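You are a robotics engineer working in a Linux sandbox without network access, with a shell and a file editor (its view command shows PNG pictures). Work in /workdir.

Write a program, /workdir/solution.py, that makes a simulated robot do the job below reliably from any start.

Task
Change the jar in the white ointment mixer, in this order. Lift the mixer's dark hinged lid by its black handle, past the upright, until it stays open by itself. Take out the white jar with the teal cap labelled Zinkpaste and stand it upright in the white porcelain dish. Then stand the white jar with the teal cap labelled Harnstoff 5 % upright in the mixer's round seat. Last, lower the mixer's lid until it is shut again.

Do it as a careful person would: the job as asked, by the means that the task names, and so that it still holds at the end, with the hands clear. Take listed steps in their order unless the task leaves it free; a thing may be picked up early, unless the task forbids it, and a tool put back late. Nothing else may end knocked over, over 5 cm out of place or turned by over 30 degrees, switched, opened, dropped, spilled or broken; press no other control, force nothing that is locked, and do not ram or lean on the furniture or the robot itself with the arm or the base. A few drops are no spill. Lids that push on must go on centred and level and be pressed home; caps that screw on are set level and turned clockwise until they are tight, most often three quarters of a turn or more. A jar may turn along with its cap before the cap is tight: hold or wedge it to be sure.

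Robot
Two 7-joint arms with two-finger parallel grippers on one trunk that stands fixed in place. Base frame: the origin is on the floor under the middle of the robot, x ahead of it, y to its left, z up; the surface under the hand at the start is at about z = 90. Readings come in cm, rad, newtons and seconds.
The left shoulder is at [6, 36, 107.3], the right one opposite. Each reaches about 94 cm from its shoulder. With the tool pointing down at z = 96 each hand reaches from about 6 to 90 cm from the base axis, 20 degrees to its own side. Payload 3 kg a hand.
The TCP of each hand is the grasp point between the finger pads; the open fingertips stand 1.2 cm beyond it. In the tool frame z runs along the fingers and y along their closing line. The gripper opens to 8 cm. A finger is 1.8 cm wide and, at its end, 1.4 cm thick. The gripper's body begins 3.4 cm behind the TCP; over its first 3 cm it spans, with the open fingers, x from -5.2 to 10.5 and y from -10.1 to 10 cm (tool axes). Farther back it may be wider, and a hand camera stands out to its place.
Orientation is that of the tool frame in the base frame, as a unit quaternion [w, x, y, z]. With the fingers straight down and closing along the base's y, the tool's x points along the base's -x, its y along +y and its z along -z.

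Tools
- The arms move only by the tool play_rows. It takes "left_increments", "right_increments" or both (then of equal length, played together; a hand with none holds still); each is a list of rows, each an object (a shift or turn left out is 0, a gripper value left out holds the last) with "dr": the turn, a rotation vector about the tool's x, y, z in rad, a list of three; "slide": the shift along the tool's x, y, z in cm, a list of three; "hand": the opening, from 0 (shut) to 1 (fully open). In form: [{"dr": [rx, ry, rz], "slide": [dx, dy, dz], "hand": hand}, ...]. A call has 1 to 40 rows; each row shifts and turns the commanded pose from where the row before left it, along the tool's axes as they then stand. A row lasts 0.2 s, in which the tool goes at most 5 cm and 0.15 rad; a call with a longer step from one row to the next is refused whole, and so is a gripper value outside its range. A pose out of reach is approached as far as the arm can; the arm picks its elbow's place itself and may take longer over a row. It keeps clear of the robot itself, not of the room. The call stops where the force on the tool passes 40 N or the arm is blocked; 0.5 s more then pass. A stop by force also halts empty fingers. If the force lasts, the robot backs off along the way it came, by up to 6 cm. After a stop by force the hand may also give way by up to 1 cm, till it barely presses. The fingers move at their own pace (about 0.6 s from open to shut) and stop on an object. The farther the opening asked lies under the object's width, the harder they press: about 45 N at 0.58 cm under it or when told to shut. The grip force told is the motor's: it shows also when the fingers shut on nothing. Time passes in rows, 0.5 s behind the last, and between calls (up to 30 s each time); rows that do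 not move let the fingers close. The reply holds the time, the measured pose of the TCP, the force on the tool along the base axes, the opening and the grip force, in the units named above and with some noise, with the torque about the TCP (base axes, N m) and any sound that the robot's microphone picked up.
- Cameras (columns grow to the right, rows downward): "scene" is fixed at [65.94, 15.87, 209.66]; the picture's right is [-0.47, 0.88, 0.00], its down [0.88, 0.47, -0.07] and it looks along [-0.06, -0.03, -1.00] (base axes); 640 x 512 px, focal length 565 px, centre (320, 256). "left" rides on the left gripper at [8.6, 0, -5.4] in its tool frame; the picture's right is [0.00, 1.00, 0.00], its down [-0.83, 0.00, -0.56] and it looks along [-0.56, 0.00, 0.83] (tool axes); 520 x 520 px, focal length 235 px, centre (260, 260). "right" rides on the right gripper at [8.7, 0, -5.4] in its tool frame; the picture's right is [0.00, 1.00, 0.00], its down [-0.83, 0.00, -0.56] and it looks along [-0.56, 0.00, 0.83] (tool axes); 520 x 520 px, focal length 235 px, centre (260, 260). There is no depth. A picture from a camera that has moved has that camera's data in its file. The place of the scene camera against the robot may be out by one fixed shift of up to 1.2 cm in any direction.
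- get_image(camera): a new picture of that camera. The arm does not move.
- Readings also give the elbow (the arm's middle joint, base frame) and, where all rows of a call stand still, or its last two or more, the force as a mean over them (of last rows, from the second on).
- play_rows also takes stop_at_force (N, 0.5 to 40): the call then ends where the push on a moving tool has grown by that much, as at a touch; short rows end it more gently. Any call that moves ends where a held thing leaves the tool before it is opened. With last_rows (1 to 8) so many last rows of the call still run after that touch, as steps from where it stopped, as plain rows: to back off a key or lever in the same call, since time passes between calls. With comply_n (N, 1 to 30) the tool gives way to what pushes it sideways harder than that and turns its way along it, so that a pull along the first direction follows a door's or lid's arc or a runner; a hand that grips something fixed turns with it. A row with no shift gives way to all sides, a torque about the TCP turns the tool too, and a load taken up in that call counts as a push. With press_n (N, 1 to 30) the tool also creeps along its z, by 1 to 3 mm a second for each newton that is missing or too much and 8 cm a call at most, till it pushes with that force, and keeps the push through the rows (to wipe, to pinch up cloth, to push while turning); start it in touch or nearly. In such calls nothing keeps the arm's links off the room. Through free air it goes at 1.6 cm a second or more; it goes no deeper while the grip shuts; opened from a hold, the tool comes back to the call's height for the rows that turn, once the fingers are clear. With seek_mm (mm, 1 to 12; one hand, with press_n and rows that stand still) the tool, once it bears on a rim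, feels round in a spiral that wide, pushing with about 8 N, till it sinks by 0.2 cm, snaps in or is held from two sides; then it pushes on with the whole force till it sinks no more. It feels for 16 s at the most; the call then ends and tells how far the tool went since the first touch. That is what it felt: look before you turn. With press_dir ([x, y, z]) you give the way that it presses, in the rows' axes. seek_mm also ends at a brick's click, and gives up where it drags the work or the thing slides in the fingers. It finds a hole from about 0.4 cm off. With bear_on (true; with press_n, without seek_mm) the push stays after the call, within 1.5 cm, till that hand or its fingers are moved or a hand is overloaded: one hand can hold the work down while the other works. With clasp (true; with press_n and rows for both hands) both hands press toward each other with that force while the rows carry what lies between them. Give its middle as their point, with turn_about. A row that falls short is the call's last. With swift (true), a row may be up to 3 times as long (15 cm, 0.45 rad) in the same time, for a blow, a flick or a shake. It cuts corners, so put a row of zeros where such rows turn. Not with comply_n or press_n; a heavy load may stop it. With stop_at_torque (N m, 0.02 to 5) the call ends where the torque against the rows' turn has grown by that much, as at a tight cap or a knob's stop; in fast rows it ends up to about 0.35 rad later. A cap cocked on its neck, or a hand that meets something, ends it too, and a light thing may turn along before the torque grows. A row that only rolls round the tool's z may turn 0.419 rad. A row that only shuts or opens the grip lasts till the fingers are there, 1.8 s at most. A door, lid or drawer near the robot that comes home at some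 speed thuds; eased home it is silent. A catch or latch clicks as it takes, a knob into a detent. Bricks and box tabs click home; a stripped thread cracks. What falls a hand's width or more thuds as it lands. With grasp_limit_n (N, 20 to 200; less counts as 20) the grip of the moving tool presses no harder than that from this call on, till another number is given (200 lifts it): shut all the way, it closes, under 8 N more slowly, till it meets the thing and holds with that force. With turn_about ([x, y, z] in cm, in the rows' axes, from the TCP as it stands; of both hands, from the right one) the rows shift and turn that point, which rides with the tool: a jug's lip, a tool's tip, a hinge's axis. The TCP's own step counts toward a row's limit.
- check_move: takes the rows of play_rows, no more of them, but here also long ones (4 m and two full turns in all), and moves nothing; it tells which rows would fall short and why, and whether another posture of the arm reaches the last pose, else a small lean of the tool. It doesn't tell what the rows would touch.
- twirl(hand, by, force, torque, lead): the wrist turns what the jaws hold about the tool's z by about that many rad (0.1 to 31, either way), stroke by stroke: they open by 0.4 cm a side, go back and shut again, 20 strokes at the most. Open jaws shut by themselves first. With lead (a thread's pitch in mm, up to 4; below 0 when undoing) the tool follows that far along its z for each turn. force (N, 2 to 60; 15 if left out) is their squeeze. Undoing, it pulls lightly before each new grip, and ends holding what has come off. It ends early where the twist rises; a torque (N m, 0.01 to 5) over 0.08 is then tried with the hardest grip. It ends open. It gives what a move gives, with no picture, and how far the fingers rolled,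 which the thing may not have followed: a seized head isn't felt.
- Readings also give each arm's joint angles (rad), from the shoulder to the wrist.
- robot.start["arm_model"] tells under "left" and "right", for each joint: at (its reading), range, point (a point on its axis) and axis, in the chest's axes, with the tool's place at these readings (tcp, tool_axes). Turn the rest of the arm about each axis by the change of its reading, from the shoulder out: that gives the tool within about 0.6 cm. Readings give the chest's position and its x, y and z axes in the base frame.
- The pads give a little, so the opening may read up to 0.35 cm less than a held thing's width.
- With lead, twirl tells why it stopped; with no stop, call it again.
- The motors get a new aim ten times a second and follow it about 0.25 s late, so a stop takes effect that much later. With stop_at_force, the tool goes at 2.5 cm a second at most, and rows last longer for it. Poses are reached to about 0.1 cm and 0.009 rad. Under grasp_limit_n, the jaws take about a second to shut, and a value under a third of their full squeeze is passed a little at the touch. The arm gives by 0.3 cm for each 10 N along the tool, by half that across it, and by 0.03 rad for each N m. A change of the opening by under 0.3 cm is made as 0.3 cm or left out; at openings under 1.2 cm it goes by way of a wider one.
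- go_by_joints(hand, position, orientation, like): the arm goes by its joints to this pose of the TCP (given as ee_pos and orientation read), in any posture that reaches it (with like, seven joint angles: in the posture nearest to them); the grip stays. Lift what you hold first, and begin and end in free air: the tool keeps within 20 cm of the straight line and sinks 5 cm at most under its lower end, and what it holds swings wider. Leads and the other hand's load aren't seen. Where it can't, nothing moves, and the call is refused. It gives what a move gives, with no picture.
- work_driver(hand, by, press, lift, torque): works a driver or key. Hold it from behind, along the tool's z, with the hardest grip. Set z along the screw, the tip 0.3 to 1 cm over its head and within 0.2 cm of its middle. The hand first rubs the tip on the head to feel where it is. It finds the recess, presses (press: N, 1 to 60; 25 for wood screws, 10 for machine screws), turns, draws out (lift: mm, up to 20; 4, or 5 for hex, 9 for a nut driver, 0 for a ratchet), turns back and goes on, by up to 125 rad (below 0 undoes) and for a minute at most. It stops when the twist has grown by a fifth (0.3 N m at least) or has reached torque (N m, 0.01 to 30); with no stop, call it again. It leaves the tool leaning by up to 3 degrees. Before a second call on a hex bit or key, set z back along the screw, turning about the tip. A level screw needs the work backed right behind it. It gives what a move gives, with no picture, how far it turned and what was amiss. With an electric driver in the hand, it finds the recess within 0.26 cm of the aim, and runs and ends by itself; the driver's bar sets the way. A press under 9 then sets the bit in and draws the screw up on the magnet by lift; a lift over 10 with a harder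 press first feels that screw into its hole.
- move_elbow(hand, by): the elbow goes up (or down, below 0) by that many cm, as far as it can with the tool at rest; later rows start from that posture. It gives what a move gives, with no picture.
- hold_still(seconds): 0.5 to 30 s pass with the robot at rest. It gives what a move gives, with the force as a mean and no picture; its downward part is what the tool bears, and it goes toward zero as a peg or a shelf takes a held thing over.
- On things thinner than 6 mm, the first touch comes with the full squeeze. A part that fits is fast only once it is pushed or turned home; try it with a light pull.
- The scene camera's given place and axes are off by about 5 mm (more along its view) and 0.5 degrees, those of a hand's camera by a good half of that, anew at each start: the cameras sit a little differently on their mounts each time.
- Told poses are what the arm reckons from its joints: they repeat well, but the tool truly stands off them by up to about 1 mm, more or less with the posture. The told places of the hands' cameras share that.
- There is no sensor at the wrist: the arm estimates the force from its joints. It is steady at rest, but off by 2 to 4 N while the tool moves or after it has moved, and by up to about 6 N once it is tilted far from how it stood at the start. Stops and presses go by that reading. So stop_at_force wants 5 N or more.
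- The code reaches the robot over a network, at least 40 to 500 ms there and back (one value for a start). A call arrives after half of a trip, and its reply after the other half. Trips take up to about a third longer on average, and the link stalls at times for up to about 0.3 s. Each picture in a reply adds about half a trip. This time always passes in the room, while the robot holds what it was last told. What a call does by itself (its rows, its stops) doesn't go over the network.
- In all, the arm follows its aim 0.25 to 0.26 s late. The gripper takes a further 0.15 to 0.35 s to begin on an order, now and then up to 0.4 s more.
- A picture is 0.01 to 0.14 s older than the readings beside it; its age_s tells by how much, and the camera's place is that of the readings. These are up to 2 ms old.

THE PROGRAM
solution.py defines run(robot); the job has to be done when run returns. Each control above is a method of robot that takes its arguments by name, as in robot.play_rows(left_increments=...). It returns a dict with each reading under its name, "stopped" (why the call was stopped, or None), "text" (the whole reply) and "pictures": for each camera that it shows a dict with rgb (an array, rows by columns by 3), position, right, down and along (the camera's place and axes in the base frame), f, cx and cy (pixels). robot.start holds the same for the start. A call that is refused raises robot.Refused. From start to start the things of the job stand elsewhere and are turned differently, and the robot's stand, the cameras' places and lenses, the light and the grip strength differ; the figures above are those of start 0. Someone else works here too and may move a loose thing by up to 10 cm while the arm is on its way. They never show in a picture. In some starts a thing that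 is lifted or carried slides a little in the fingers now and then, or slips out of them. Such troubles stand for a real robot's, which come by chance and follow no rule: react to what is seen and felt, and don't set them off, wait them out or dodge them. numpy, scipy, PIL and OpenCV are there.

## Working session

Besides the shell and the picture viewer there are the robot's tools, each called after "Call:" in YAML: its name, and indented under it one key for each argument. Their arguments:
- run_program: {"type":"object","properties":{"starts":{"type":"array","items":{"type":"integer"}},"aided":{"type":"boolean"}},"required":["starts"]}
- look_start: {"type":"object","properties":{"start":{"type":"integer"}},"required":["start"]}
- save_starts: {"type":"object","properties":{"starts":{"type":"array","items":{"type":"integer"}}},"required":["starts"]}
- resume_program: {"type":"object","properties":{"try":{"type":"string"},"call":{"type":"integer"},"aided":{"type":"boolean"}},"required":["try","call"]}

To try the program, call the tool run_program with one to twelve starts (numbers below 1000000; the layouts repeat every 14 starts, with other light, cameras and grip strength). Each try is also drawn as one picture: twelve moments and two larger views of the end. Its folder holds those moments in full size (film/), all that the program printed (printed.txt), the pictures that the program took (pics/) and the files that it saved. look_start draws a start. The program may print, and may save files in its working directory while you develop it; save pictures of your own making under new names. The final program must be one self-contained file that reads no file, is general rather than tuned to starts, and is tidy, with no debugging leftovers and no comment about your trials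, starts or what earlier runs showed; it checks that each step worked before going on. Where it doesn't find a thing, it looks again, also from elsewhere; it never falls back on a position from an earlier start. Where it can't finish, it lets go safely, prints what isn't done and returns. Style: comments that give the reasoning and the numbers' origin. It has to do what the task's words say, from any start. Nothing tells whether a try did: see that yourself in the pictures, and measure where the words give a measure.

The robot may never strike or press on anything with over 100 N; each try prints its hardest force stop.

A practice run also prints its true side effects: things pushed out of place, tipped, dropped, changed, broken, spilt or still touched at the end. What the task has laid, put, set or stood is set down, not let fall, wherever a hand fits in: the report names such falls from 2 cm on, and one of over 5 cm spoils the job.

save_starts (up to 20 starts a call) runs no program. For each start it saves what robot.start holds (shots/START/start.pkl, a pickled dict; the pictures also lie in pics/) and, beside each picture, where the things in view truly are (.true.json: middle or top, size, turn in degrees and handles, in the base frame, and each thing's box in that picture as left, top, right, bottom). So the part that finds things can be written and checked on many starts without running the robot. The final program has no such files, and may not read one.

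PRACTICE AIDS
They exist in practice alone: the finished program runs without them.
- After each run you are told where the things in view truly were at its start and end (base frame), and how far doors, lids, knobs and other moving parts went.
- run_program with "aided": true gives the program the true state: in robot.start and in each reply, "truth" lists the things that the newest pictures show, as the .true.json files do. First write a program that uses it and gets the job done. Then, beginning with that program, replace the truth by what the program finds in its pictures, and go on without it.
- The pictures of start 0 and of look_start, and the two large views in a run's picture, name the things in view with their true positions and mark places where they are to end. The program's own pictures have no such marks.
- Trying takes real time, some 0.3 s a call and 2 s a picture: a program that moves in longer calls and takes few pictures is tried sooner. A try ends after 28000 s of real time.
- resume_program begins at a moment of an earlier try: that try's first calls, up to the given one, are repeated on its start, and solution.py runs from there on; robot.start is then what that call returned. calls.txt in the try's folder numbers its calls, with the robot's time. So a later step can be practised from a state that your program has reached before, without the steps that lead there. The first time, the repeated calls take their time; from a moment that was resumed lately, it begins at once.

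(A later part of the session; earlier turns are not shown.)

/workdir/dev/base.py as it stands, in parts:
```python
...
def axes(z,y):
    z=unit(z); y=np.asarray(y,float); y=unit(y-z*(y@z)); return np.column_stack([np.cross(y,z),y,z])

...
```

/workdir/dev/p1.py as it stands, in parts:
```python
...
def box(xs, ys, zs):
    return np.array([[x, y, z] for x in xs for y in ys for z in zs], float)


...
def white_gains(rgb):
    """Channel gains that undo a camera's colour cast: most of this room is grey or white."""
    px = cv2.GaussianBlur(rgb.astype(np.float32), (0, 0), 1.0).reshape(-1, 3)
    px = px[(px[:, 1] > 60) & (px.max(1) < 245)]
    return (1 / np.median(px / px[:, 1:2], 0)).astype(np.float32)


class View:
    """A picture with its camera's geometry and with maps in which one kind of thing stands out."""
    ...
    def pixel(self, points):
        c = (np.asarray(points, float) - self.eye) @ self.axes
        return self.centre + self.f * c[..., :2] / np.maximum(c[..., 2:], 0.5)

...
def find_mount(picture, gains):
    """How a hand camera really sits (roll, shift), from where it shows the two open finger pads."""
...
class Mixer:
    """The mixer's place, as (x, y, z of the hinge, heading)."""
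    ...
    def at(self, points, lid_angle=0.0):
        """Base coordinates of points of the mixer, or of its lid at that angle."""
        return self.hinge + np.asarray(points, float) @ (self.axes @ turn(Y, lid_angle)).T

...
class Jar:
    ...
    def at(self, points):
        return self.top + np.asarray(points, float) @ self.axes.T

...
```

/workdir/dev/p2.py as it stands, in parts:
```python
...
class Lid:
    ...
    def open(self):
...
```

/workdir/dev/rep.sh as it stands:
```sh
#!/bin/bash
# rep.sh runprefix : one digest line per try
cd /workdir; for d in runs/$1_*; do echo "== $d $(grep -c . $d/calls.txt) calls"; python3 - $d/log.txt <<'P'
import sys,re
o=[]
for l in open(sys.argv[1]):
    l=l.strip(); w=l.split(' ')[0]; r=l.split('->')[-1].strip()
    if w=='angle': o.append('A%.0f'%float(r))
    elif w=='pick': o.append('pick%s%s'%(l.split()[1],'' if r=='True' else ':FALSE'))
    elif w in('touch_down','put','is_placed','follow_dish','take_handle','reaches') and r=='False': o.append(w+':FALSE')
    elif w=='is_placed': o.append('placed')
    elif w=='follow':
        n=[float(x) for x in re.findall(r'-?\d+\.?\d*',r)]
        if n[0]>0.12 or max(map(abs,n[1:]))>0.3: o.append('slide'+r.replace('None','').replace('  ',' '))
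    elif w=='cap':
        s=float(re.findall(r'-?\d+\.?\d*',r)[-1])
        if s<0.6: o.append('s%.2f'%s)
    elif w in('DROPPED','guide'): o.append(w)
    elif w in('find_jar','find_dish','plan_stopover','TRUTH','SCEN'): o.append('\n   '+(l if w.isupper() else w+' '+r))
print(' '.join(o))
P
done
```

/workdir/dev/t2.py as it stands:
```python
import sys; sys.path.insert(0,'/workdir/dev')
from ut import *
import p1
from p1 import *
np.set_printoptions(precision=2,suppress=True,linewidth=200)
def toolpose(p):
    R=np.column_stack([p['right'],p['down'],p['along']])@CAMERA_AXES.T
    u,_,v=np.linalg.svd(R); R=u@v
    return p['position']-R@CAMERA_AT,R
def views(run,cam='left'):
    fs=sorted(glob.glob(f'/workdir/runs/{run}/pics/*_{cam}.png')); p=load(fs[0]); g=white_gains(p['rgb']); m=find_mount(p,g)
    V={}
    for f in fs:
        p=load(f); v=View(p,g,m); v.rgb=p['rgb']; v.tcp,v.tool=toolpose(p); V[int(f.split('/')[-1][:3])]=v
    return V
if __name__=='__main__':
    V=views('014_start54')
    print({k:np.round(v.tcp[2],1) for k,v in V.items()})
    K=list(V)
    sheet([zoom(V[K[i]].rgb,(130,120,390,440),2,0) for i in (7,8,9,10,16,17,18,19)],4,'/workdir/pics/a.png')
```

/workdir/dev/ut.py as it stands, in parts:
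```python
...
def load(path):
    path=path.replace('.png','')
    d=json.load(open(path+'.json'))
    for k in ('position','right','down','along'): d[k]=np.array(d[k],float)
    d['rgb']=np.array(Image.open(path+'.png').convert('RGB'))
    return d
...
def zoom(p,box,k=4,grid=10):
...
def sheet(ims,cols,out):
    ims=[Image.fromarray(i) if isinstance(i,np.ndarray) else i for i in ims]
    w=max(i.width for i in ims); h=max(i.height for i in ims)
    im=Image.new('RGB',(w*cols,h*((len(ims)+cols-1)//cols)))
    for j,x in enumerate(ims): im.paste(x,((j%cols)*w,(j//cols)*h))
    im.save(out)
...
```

Call:
run_program:
  starts: [15,24,26,27]
  aided: true

```text
start 15: the program ran to its end; ended at 123 s after 80 calls; force stops 0; side effects: cream jar tipped; picture: runs/027_start15/film.png
truly, at the start (base frame, cm): ointment mixer lid middle [72.3, 25.0, 109.6], turned to -0.0 degrees (shut 0.0, open 100.0); catch dish top [72.8, -1.3, 90.7], turned 12.0 degrees; mixing jar middle [48.0, 6.0, 93.6], turned -90.0 degrees; lid middle [48.0, 6.0, 96.8], turned -90.0 degrees
truly, at the end (base frame, cm): ointment mixer lid middle [89.5, 25.0, 115.8], turned to 100.0 degrees (shut 0.0, open 100.0); mixing jar middle [72.4, 25.0, 106.6], turned -85.0 degrees; catch dish top [72.8, -1.3, 90.7], turned 12.0 degrees; mixing jar middle [48.0, 6.0, 93.6], turned -90.0 degrees; mixer cup seat top [71.5, 25.0, 101.7], turned -90.0 degrees; lid middle [74.6, 25.1, 109.0], turned -85.0 degrees; mixer cup middle [71.5, 25.0, 101.4], turned to 0.0 degrees (shut 0.0, open 360.0); zinc oxide jar middle [91.6, 15.0, 148.3], turned -97.0 degrees; ointment mixer middle [70.0, 25.0, 97.5], turned -90.0 degrees; ointment mixer stop key middle [58.0, 18.5,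 100.1], slid to -0.0 (shut 0.0, open 0.2); zinc oxide jar middle [91.5, 2.1, 148.3], turned -90.0 degrees; ointment mixer start key middle [58.0, 23.0, 100.1], slid to -0.0 (shut 0.0, open 0.2); ointment mixer power switch middle [57.9, 13.5, 100.3], turned to -12.0 degrees (shut -12.0, open 12.0); ointment mixer time dial middle [54.0, 19.0, 96.0], turned to 0.0 degrees (shut 0.0, open 180.0); ointment mixer cord middle [95.6, 11.5, 92.6]; porcelain dish middle [72.8, -1.3, 92.1], turned 12.0 degrees
truly, parts that move: ointment mixer lid turns from 0 (shut) to 100 (open) degrees: -0 at the start, -0 to 100 on the way, 100 at the end; ointment mixer stop key slides from 0 (shut) to 2 (open) mm: -0 at the start, -0 to -0 on the way, -0 at the end; ointment mixer start key slides from 0 (shut) to 2 (open) mm: -0 at the start, -0 to -0 on the way, -0 at the end; ointment mixer power switch turns from -12 (shut) to 12 (open) degrees: -12 at the start, -12 to -12 on the way, -12 at the end; ointment mixer time dial turns from 0 (shut) to 180 (open) degrees: 0 at the start, 0 to 0 on the way, 0 at the end; making bench first unit first drawer slides from 0 (shut) to 430 (open) mm: 0 at the start, 0 to 0 on the way, 0 at the end; mixer cup turns from 0 (shut) to 360 (open) degrees: -0 at the start, -0 to -0 on the way, 0 at the end; hotplate stirrer heat dial turns from 0 (shut) to 240 (open) degrees: 0 at the start, 0 to 0 on the way, 0 at the end
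The jar slipped from the fingers.
Stopped: the jar is nowhere to be seen. Not done: stand the Zinkpaste jar in the dish; stand the Harnstoff jar in the seat; shut the lid.

start 24: the program ran to its end; ended at 89 s after 49 calls; force stops 0; side effects: cream jar tipped; picture: runs/027_start24/film.png
truly, at the start (base frame, cm): ointment mixer lid middle [77.3, 30.0, 109.6], turned to -0.0 degrees (shut 0.0, open 100.0); catch dish top [65.5, -5.6, 90.7], turned -91.0 degrees; mixing jar middle [53.0, 11.0, 93.6], turned -90.0 degrees
truly, at the end (base frame, cm): ointment mixer lid middle [94.5, 30.0, 115.8], turned to 100.0 degrees (shut 0.0, open 100.0); mixing jar middle [77.5, 30.0, 106.7], turned -88.0 degrees; catch dish top [65.5, -5.6, 90.7], turned -91.0 degrees; mixing jar middle [53.0, 11.0, 93.6], turned -90.0 degrees; mixer cup seat top [76.5, 30.0, 101.7], turned -90.0 degrees; lid middle [80.0, 30.0, 108.6], turned -88.0 degrees; mixer cup middle [76.5, 30.0, 101.4], turned to 0.0 degrees (shut 0.0, open 360.0); ointment mixer middle [75.0, 30.0, 97.5], turned -90.0 degrees; ointment mixer stop key middle [63.0, 23.5, 100.1], slid to -0.0 (shut 0.0, open 0.2); ointment mixer start key middle [63.0, 28.0, 100.1], slid to -0.0 (shut 0.0, open 0.2); ointment mixer power switch middle [62.9, 18.5, 100.3], turned to -12.0 degrees (shut -12.0, open 12.0); zinc oxide jar middle [96.6, 20.0, 148.3], turned -97.0 degrees; ointment mixer time dial middle [59.0, 24.0, 96.0], turned to 0.0 degrees (shut 0.0, open 180.0); zinc oxide jar middle [96.5, 7.1, 148.3], turned -90.0 degrees; ointment mixer plug middle [107.8, 14.0, 104.0], turned -90.0 degrees; ointment mixer cord middle [100.6, 16.5, 92.6]
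truly, parts that move: ointment mixer lid turns from 0 (shut) to 100 (open) degrees: -0 at the start, -0 to 100 on the way, 100 at the end; ointment mixer stop key slides from 0 (shut) to 2 (open) mm: -0 at the start, -0 to -0 on the way, -0 at the end; ointment mixer start key slides from 0 (shut) to 2 (open) mm: -0 at the start, -0 to -0 on the way, -0 at the end; ointment mixer power switch turns from -12 (shut) to 12 (open) degrees: -12 at the start, -12 to -12 on the way, -12 at the end; ointment mixer time dial turns from 0 (shut) to 180 (open) degrees: 0 at the start, 0 to 0 on the way, 0 at the end; making bench first unit first drawer slides from 0 (shut) to 430 (open) mm: 0 at the start, 0 to 0 on the way, 0 at the end; mixer cup turns from 0 (shut) to 360 (open) degrees: -0 at the start, -0 to -0 on the way, 0 at the end
The jar slipped from the fingers.
Stopped: the fingers cannot get at the jar where it is. Not done: stand the Zinkpaste jar in the dish; stand the Harnstoff jar in the seat; shut the lid.

start 26: the program ran to its end; ended at 101 s after 66 calls; force stops 1, the hardest at 110 N; side effects: none; picture: runs/027_start26/film.png
truly, at the start (base frame, cm): ointment mixer lid middle [72.3, 25.0, 109.6], turned to -0.0 degrees (shut 0.0, open 100.0); catch dish top [81.8, -9.9, 90.7], turned 76.0 degrees; mixing jar middle [48.0, 6.0, 93.6], turned -90.0 degrees
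truly, at the end (base frame, cm): ointment mixer lid middle [89.5, 25.0, 115.8], turned to 100.0 degrees (shut 0.0, open 100.0); mixing jar middle [63.7, 3.4, 93.6], turned -9.0 degrees; catch dish top [81.8, -9.9, 90.7], turned 76.0 degrees; mixing jar middle [48.0, 6.0, 93.6], turned -90.0 degrees; mixer cup seat top [71.5, 25.0, 101.7], turned -90.0 degrees; ointment mixer power switch middle [57.9, 13.5, 100.3], turned to -12.0 degrees (shut -12.0, open 12.0); lid middle [63.7, 3.4, 96.8], turned -9.0 degrees; ointment mixer stop key middle [58.0, 18.5, 100.1], slid to -0.0 (shut 0.0, open 0.2); lid middle [48.0, 6.0, 96.8], turned -90.0 degrees; ointment mixer start key middle [58.0, 23.0, 100.1], slid to -0.0 (shut 0.0, open 0.2); ointment mixer time dial middle [54.0, 19.0, 96.0], turned to 0.0 degrees (shut 0.0, open 180.0); mixer cup middle [71.5, 25.0, 101.4], turned to -0.1 degrees (shut 0.0, open 360.0); ointment mixer middle [70.0, 25.0, 97.5], turned -90.0 degrees; hotplate stirrer heat dial middle [59.5, -23.3, 98.0], turned to 0.0 degrees (shut 0.0, open 240.0); porcelain dish middle [81.8, -9.9, 92.1], turned 76.0 degrees; hotplate stirrer middle [70.0, -28.0, 94.2], turned -90.0 degrees
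truly, parts that move: ointment mixer lid turns from 0 (shut) to 100 (open) degrees: -0 at the start, -0 to 100 on the way, 100 at the end; ointment mixer stop key slides from 0 (shut) to 2 (open) mm: -0 at the start, -0 to -0 on the way, -0 at the end; ointment mixer start key slides from 0 (shut) to 2 (open) mm: -0 at the start, -0 to -0 on the way, -0 at the end; ointment mixer power switch turns from -12 (shut) to 12 (open) degrees: -12 at the start, -12 to -12 on the way, -12 at the end; ointment mixer time dial turns from 0 (shut) to 180 (open) degrees: 0 at the start, 0 to 0 on the way, 0 at the end; making bench first unit first drawer slides from 0 (shut) to 430 (open) mm: 0 at the start, 0 to 0 on the way, 0 at the end; mixer cup turns from 0 (shut) to 360 (open) degrees: -0 at the start, -0.1 to -0 on the way, -0.1 at the end; hotplate stirrer heat dial turns from 0 (shut) to 240 (open) degrees: 0 at the start, 0 to 0 on the way, 0 at the end
The jar slipped from the fingers.
t94 [ 60.63   6.08 106.17] stopped in row 8 (left hand): the force on the tool passed its limit at 110 N (the readings are from
Stopped: the left hand was held up on its way. Not done: stand the Zinkpaste jar in the dish; stand the Harnstoff jar in the seat; shut the lid.

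start 27: the program ran to its end; ended at 269 s after 180 calls; force stops 0; side effects: none; picture: runs/027_start27/film.png
truly, at the start (base frame, cm): ointment mixer lid middle [72.3, 25.0, 109.6], turned to -0.0 degrees (shut 0.0, open 100.0); catch dish top [70.0, -4.6, 90.7], turned -143.0 degrees; mixing jar middle [48.0, 6.0, 93.6], turned -90.0 degrees; lid middle [48.0, 6.0, 96.8], turned -90.0 degrees; ointment mixer power switch middle [57.9, 13.5, 100.3], turned to -12.0 degrees (shut -12.0, open 12.0)
truly, at the end (base frame, cm): ointment mixer lid middle [72.3, 25.0, 109.6], turned to -0.0 degrees (shut 0.0, open 100.0); mixing jar middle [69.9, -4.6, 94.3], turned -16.0 degrees; catch dish top [70.0, -4.6, 90.7], turned -143.0 degrees; ointment mixer start key middle [58.0, 23.0, 100.1], slid to -0.0 (shut 0.0, open 0.2)
truly, parts that move: ointment mixer lid turns from 0 (shut) to 100 (open) degrees: -0 at the start, -0 to 100 on the way, -0 at the end; ointment mixer power switch turns from -12 (shut) to 12 (open) degrees: -12 at the start, -12 to -12 on the way, -12 at the end; ointment mixer stop key slides from 0 (shut) to 2 (open) mm: -0 at the start, -0 to -0 on the way, -0 at the end; ointment mixer start key slides from 0 (shut) to 2 (open) mm: -0 at the start, -0 to -0 on the way, -0 at the end; ointment mixer time dial turns from 0 (shut) to 180 (open) degrees: 0 at the start, 0 to 0 on the way, 0 at the end; making bench first unit first drawer slides from 0 (shut) to 430 (open) mm: 0 at the start, 0 to 0 on the way, 0 at the end; mixer cup turns from 0 (shut) to 360 (open) degrees: -0 at the start, -4.9 to 0.2 on the way, -4.9 at the end; hotplate stirrer heat dial turns from 0 (shut) to 240 (open) degrees: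 0 at the start, 0 to 0 on the way, 0 at the end
The jar slipped from the fingers.
The jar slipped from the fingers.
The jar is changed and the lid is shut.
```

```bash
cd /workdir/dev; ./rep.sh 027; awk '/plan_stopover/{f=1} f{print}' ../runs/027_start26/log.txt | cut -c1-170; awk '/SCEN/{f=1} f{print}' ../runs/027_start15/log.txt | grep make_out | head -4; awk '/SCEN/{f=1} f{print}' ../runs/027_start24/log.txt | grep make_out | head
```

```text
== runs/027_start15 80 calls
A-0 A101 s0.55 pick(10) 
   SCEN well [-1.85  0.26  0.  ] DROPPED
== runs/027_start24 49 calls
A0 A85 guide A101 pick(10) 
   SCEN well [-2.21 -0.4   0.  ] DROPPED 
   find_jar None [ 80.6   30.07 109.01  -1.02  52.83] 
   TRUTH lean 53 dir 0  err top 0.08 axis 0.9
== runs/027_start26 66 calls
A-0 A100 pick(30) 
   SCEN well [-1.86  1.14  0.  ] DROPPED 
   find_jar None [ 72.96  21.92 109.62  32.26  16.99] 
   TRUTH lean 36 dir -62  err top 0.19 axis 0.1 
   plan_stopover ([63.35  2.94 89.86] left 10) pick(10) slide 0.13 [-0.46 0.45 0.29] slide 0.11 [-0.07 0.49 -0.27] slide 0.12 [ 0.12 0.31 -0.33]
== runs/027_start27 180 calls
A-1 A100 pick(10) 
   SCEN well [-0.83 -1.48  0.  ] DROPPED 
   find_jar None [ 73.33  28.67 109.06 -45.73  21.91] 
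   TRUTH lean 51 dir 63  err top 0.14 axis 0.8 
   plan_stopover ([58.58 -0.95 90.03] left -25) pick(-25) 
   find_jar None [58.65 -0.95 97.54  0.    0.  ] 
   TRUTH lean 0 dir 0  err top 0.16 axis 0.0 pick(10) placed pick(10) 
   SCEN bench 83.84727787090274 [53.4  49.03 90.03] DROPPED 
   find_jar None [ 53.83  53.74  92.9  -89.52   9.33] 
   TRUTH lean 90 dir 85  err top 0.15 axis 0.6 
   plan_stopover ([53.56  3.03 90.03] left -65) pick(-65) 
   find_jar None [53.35  2.91 97.51  0.    0.  ] 
   TRUTH lean 0 dir 0  err top 0.06 axis 0.0 pick(10) placed placed A100 guide A71 A-0
plan_stopover ([81.23 -9.67 90.56]) -> ([63.35  2.94 89.86] left 10) 
    t64 l [ 70.61  20.82 116.29] w 7.97 F [-0.5, -0.8, 2.1] q6 1.883 
cap [ 72.96  21.92 109.62  32.26  16.99] -> ([ 73.02  21.97 109.65  33.1   18.07] [1.])
    t66 l [ 71.37  22.14 111.93] w 7.97 F [0.7, -0.4, 0.6] q6 1.808 
cap [ 73.02  21.97 109.65  33.1   18.07] -> ([ 73.03  21.97 109.62  32.87  17.79] [1.   0.99])
    t69 l [ 72.36  23.22 107.73] w 7.97 F [-1.2, -1.1, 0.6] q6 1.688 
cap [ 73.03  21.97 109.62  32.87  17.79] -> ([ 72.94  21.97 109.7   32.29  16.25] [0.87])
    t71 l [ 72.36  23.21 107.76] w 5.91 F [-1.1, -1.5, 0.4] q6 1.688 
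pick (10) -> True 
    t72 l [ 70.99  21.43 114.48] w 5.91 F [0.5, -0.4, -0.6] q6 1.854 
follow  -> None 0.01 [ 0.05 -0.1  -0.01]
    t77 l [ 63.4    3.02 103.88] w 5.81 F [-0.5, 1.0, 0.6] q6 1.145 
follow  -> None 0.13 [-0.46  0.45  0.29]
    t79 l [ 63.02   2.59 100.3 ] w 5.75 F [-1.0, -0.3, -1.1] q6 1.005 
follow  -> None 0.11 [-0.07  0.49 -0.27]
    t84 l [63.27  2.83 95.46] w 5.75 F [-0.5, -0.3, -1.2] q6 0.956 stopped in row 19 (left hand): TOUCH
touch_down ([63.29  2.92 95.44] R) -> True 
follow  -> None 0.12 [ 0.12  0.31 -0.33]
    t86 l [63.28  2.83 95.46] w 7.99 F [-1.0, 0.1, -1.3] q6 0.958 
    t87 l [ 63.27   2.83 104.51] w 7.99 F [-1.0, 1.6, 0.1] q6 1.143 
put (. None) -> True 
carry (left 10 .) -> True 
    t92 l [ 68.15   8.76 106.84] w 7.99 F [-1.7, 0.3, 0.4] q6 1.086 
    t94 l [ 60.63   6.08 106.17] w 7.99 F [-2.0, -0.1, 1.0] q6 0.997 stopped in row 8 (left hand): the force on the tool passed its limit at 110 N (the readings are from 
    t96 l [ 60.67   6.08 106.15] w 7.99 F [-2.0, 2.2, 2.1] q6 0.997 stopped in row 2 (left hand): TOUCH
    t97 l [ 60.67   6.1  106.21] w 7.99 F [-1.0, 1.5, 1.8] q6 0.99 
    t100 l [ 60.05   6.4  114.1 ] w 7.99 F [-1.3, -1.1, -2.3] q6 1.173 
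make_out 0.37878779947241314 [ 74.92  25.05 109.19  -1.31  54.84] 54.855424771749
make_out_jar ([ 75.76  24.8  106.76] 101.76) -> None 
make_out_jar ([ 78.95  29.65 106.76] 101.76) -> None 
make_out_jar ([90.12 33.34 95.06] 90.06) -> None 
make_out 0.861606214546167 [ 80.6   30.07 109.01  -1.02  52.83] 52.84423043383248
make_out_jar ([ 81.84  30.15 106.63] 101.63) -> [ 80.6   30.07 109.01  -1.02  52.83] 
```

View /workdir/runs/027_start26/film.png

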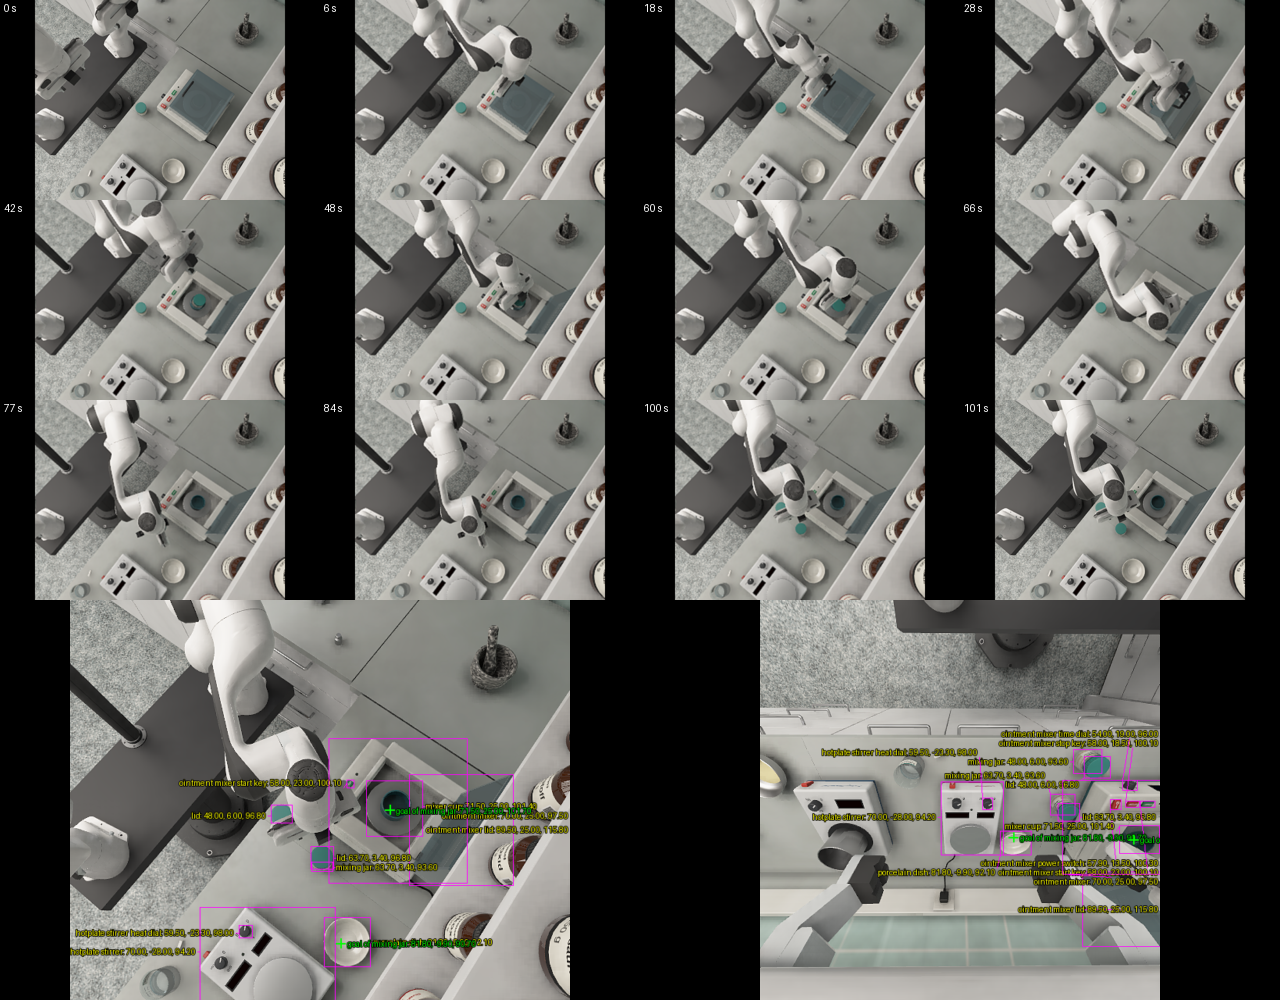

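```bash
cd /workdir; tail -7 runs/027_start26/calls.txt; cat > solution.py <<'E'
def run(robot):
    for k in ('left_ee_pos','left_orientation','left_joint angles','left_elbow'): print(k,robot.start[k])
    robot.get_image(camera='left'); robot.get_image(camera='scene'); robot.get_image(camera='right')
E
```

```text
60 87.4 s get_image
61 91.8 s play_rows
62 91.9 s get_image
63 94.5 s play_rows
64 95.8 s play_rows
65 96.6 s play_rows
66 100.5 s play_rows
```

Call:
resume_program:
  try: "027_start26"
  call: 64

```text
start 26: the program ran to its end; ended at 97 s after 3 calls; force stops 1, the hardest at 110 N; side effects: mixer is still touched; picture: runs/028_start26/film.png
truly, at the start (base frame, cm): ointment mixer lid middle [72.3, 25.0, 109.6], turned to -0.0 degrees (shut 0.0, open 100.0); catch dish top [81.8, -9.9, 90.7], turned 76.0 degrees; mixing jar middle [48.0, 6.0, 93.6], turned -90.0 degrees
truly, at the end (base frame, cm): ointment mixer lid middle [89.5, 25.0, 115.8], turned to 100.0 degrees (shut 0.0, open 100.0); mixing jar middle [63.7, 3.4, 93.6], turned -9.0 degrees; catch dish top [81.8, -9.9, 90.7], turned 76.0 degrees; mixing jar middle [48.0, 6.0, 93.6], turned -90.0 degrees; mixer cup seat top [71.5, 25.0, 101.7], turned -90.0 degrees; ointment mixer power switch middle [57.9, 13.5, 100.3], turned to -12.0 degrees (shut -12.0, open 12.0); lid middle [63.7, 3.4, 96.8], turned -9.0 degrees; ointment mixer stop key middle [58.0, 18.5, 100.1], slid to -0.0 (shut 0.0, open 0.2); lid middle [48.0, 6.0, 96.8], turned -90.0 degrees; ointment mixer time dial middle [54.0, 19.0, 96.0], turned to 0.0 degrees (shut 0.0, open 180.0); ointment mixer start key middle [58.0, 23.0, 100.1], slid to -0.0 (shut 0.0, open 0.2); mixer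 cup middle [71.5, 25.0, 101.4], turned to -0.1 degrees (shut 0.0, open 360.0); ointment mixer middle [70.0, 25.0, 97.5], turned -90.0 degrees; porcelain dish middle [81.8, -9.9, 92.1], turned 76.0 degrees; hotplate stirrer heat dial middle [59.5, -23.3, 98.0], turned to 0.0 degrees (shut 0.0, open 240.0); hotplate stirrer middle [70.0, -28.0, 94.2], turned -90.0 degrees
truly, parts that move: ointment mixer lid turns from 0 (shut) to 100 (open) degrees: -0 at the start, -0 to 100 on the way, 100 at the end; ointment mixer stop key slides from 0 (shut) to 2 (open) mm: -0 at the start, -0 to -0 on the way, -0 at the end; ointment mixer start key slides from 0 (shut) to 2 (open) mm: -0 at the start, -0 to -0 on the way, -0 at the end; ointment mixer power switch turns from -12 (shut) to 12 (open) degrees: -12 at the start, -12 to -12 on the way, -12 at the end; ointment mixer time dial turns from 0 (shut) to 180 (open) degrees: 0 at the start, 0 to 0 on the way, 0 at the end; making bench first unit first drawer slides from 0 (shut) to 430 (open) mm: 0 at the start, 0 to 0 on the way, 0 at the end; hotplate stirrer heat dial turns from 0 (shut) to 240 (open) degrees: 0 at the start, 0 to 0 on the way, 0 at the end; hotplate stirrer speed dial turns from 0 (shut) to 240 (open) degrees: 0 at the start, 0 to 0 on the way, 0 at the end
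left_ee_pos [60.67, 6.1, 106.14]
left_orientation [0.043, 0.248, 0.968, -0.006]
left_joint angles [0.265, 0.194, 0.253, 1.873, -0.072, 0.997, 0.045]
left_elbow [18.89, 30.39, 136.81]
```

```bash
cd /workdir/dev; cat > t11.py <<'E'
from t2 import *
import glob
fs=sorted(glob.glob('/workdir/runs/028_start26/pics/*_left.png')); p=load(fs[-1]); print(fs)
V=views('027_start26'); g=white_gains(V[0].rgb); m=find_mount(load('/workdir/runs/027_start26/pics/000_left'),g)
v=View(p,g,m); M=Mixer([83.5,25,105.5,0])
im=zoom(p['rgb'],(0,0,520,520),2,0); d=ImageDraw.Draw(im)
def line(a,b,c):
    q=(v.pixel(M.at(np.linspace(a,b,30)))+.5)*2; d.line([tuple(x) for x in q],fill=c)
line([-23.3,-13,-.5],[0,-13,-.5],'red'); line([-23.3,-13,-.5],[-23.3,13,-.5],'red'); line([-21,-9,-.5],[-3,-9,-.5],'yellow');line([-21,-9,-.5],[-21,9,-.5],'yellow')
im.save('/workdir/pics/a.png')
E
python3 t11.py; grep refined ../runs/027_start26/log.txt
```

```text
['/workdir/runs/028_start26/pics/080_left.png']
refined  -> ([ 83.26  25.03 105.26   0.  ] [1.   0.93 1.   1.   1.  ]) 
refined  -> ([ 83.89  24.68 105.39  -0.26] [0.93 0.73 0.97 0.95 1.  ]) 
refined  -> ([ 83.27  24.94 105.45  -0.11] [0.94 0.85 0.99 1.   1.  ]) 
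refined  -> ([ 83.35  24.83 105.38  -0.3 ] [0.94 0.86 1.   1.   1.  ]) 
refined  -> ([ 83.37  24.92 105.36  -0.05] [0.99 0.87 1.   1.   1.  ]) 
```

View /workdir/pics/a.png

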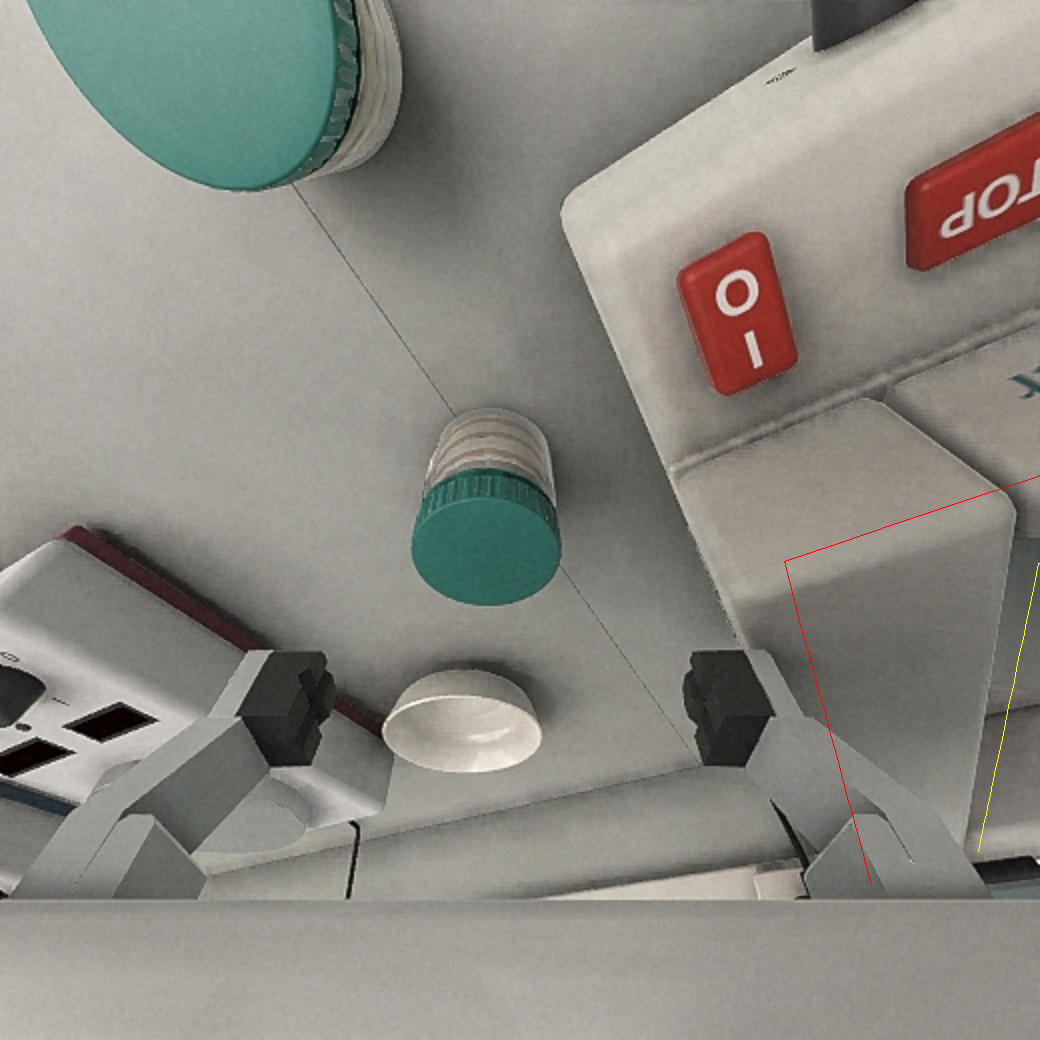

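```bash
cd /workdir/dev; python3 - <<'E'
import json,glob
T={}
for f in glob.glob('/workdir/shots/0/pics/*.true.json')+glob.glob('/workdir/shots/14/pics/*.true.json')+glob.glob('/workdir/shots/28/pics/*.true.json'):
    for t in json.load(open(f))['things']: T.setdefault(t['name'],t)
for n,t in T.items(): print(n,t.get('centre') or t.get('top'),t.get('size'),t.get('yaw'))
E
cat > t11.py <<'E'
from t2 import *
M=Mixer([83.5,25,105.5,0]); V=views('027_start26'); V7=views('027_start27')
F=np.array([([-28.5,-14,-15.5],[-22.5,14,-5.5]),([-31,-8,-11.5],[-28,-4,-7.5]),([-22.5,-14,-15.5],[1.5,14,-.5]),([-21,-9,-4.3],[-3,9,-.5])])
ims=[]
def pick(V,p): return min(V.values(),key=lambda v:np.linalg.norm(v.tcp-p))
for v in (pick(V,[55.5,19,129.5]),pick(V,[68.15,8.76,106.84]),pick(V,[63.3,2.8,104.5]),pick(V7,[71,25,116]),pick(V7,[53,50,105]),pick(V7,[70,-4.6,100])):
    im=zoom(v.rgb,(0,0,520,450),1,0); d=ImageDraw.Draw(im)
    for lo,hi in F:
        C=box(*zip(lo,hi))
        for i in range(8):
            for j in range(i):
                if (C[i]!=C[j]).sum()==1:
                    P=M.at(np.linspace(C[i],C[j],25)); ok=(P-v.eye)@v.axes[:,2]>1
                    for q in v.pixel(P[ok])+.5: d.point(tuple(q),fill='red')
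    ims.append(im)
sheet(ims,3,'/workdir/pics/a.png')
E
python3 t11.py
```

```text
ointment mixer lid [72.3, 30.0, 109.6] None None
catch dish [82.6, -4.1, 90.7] [5.8, 5.8] 18.0
mixing jar [48.0, 11.0, 93.6] [6.0, 6.0, 7.2] -90.0
lid [48.0, 11.0, 96.8] [6.0, 6.0, 1.5] -90.0
```

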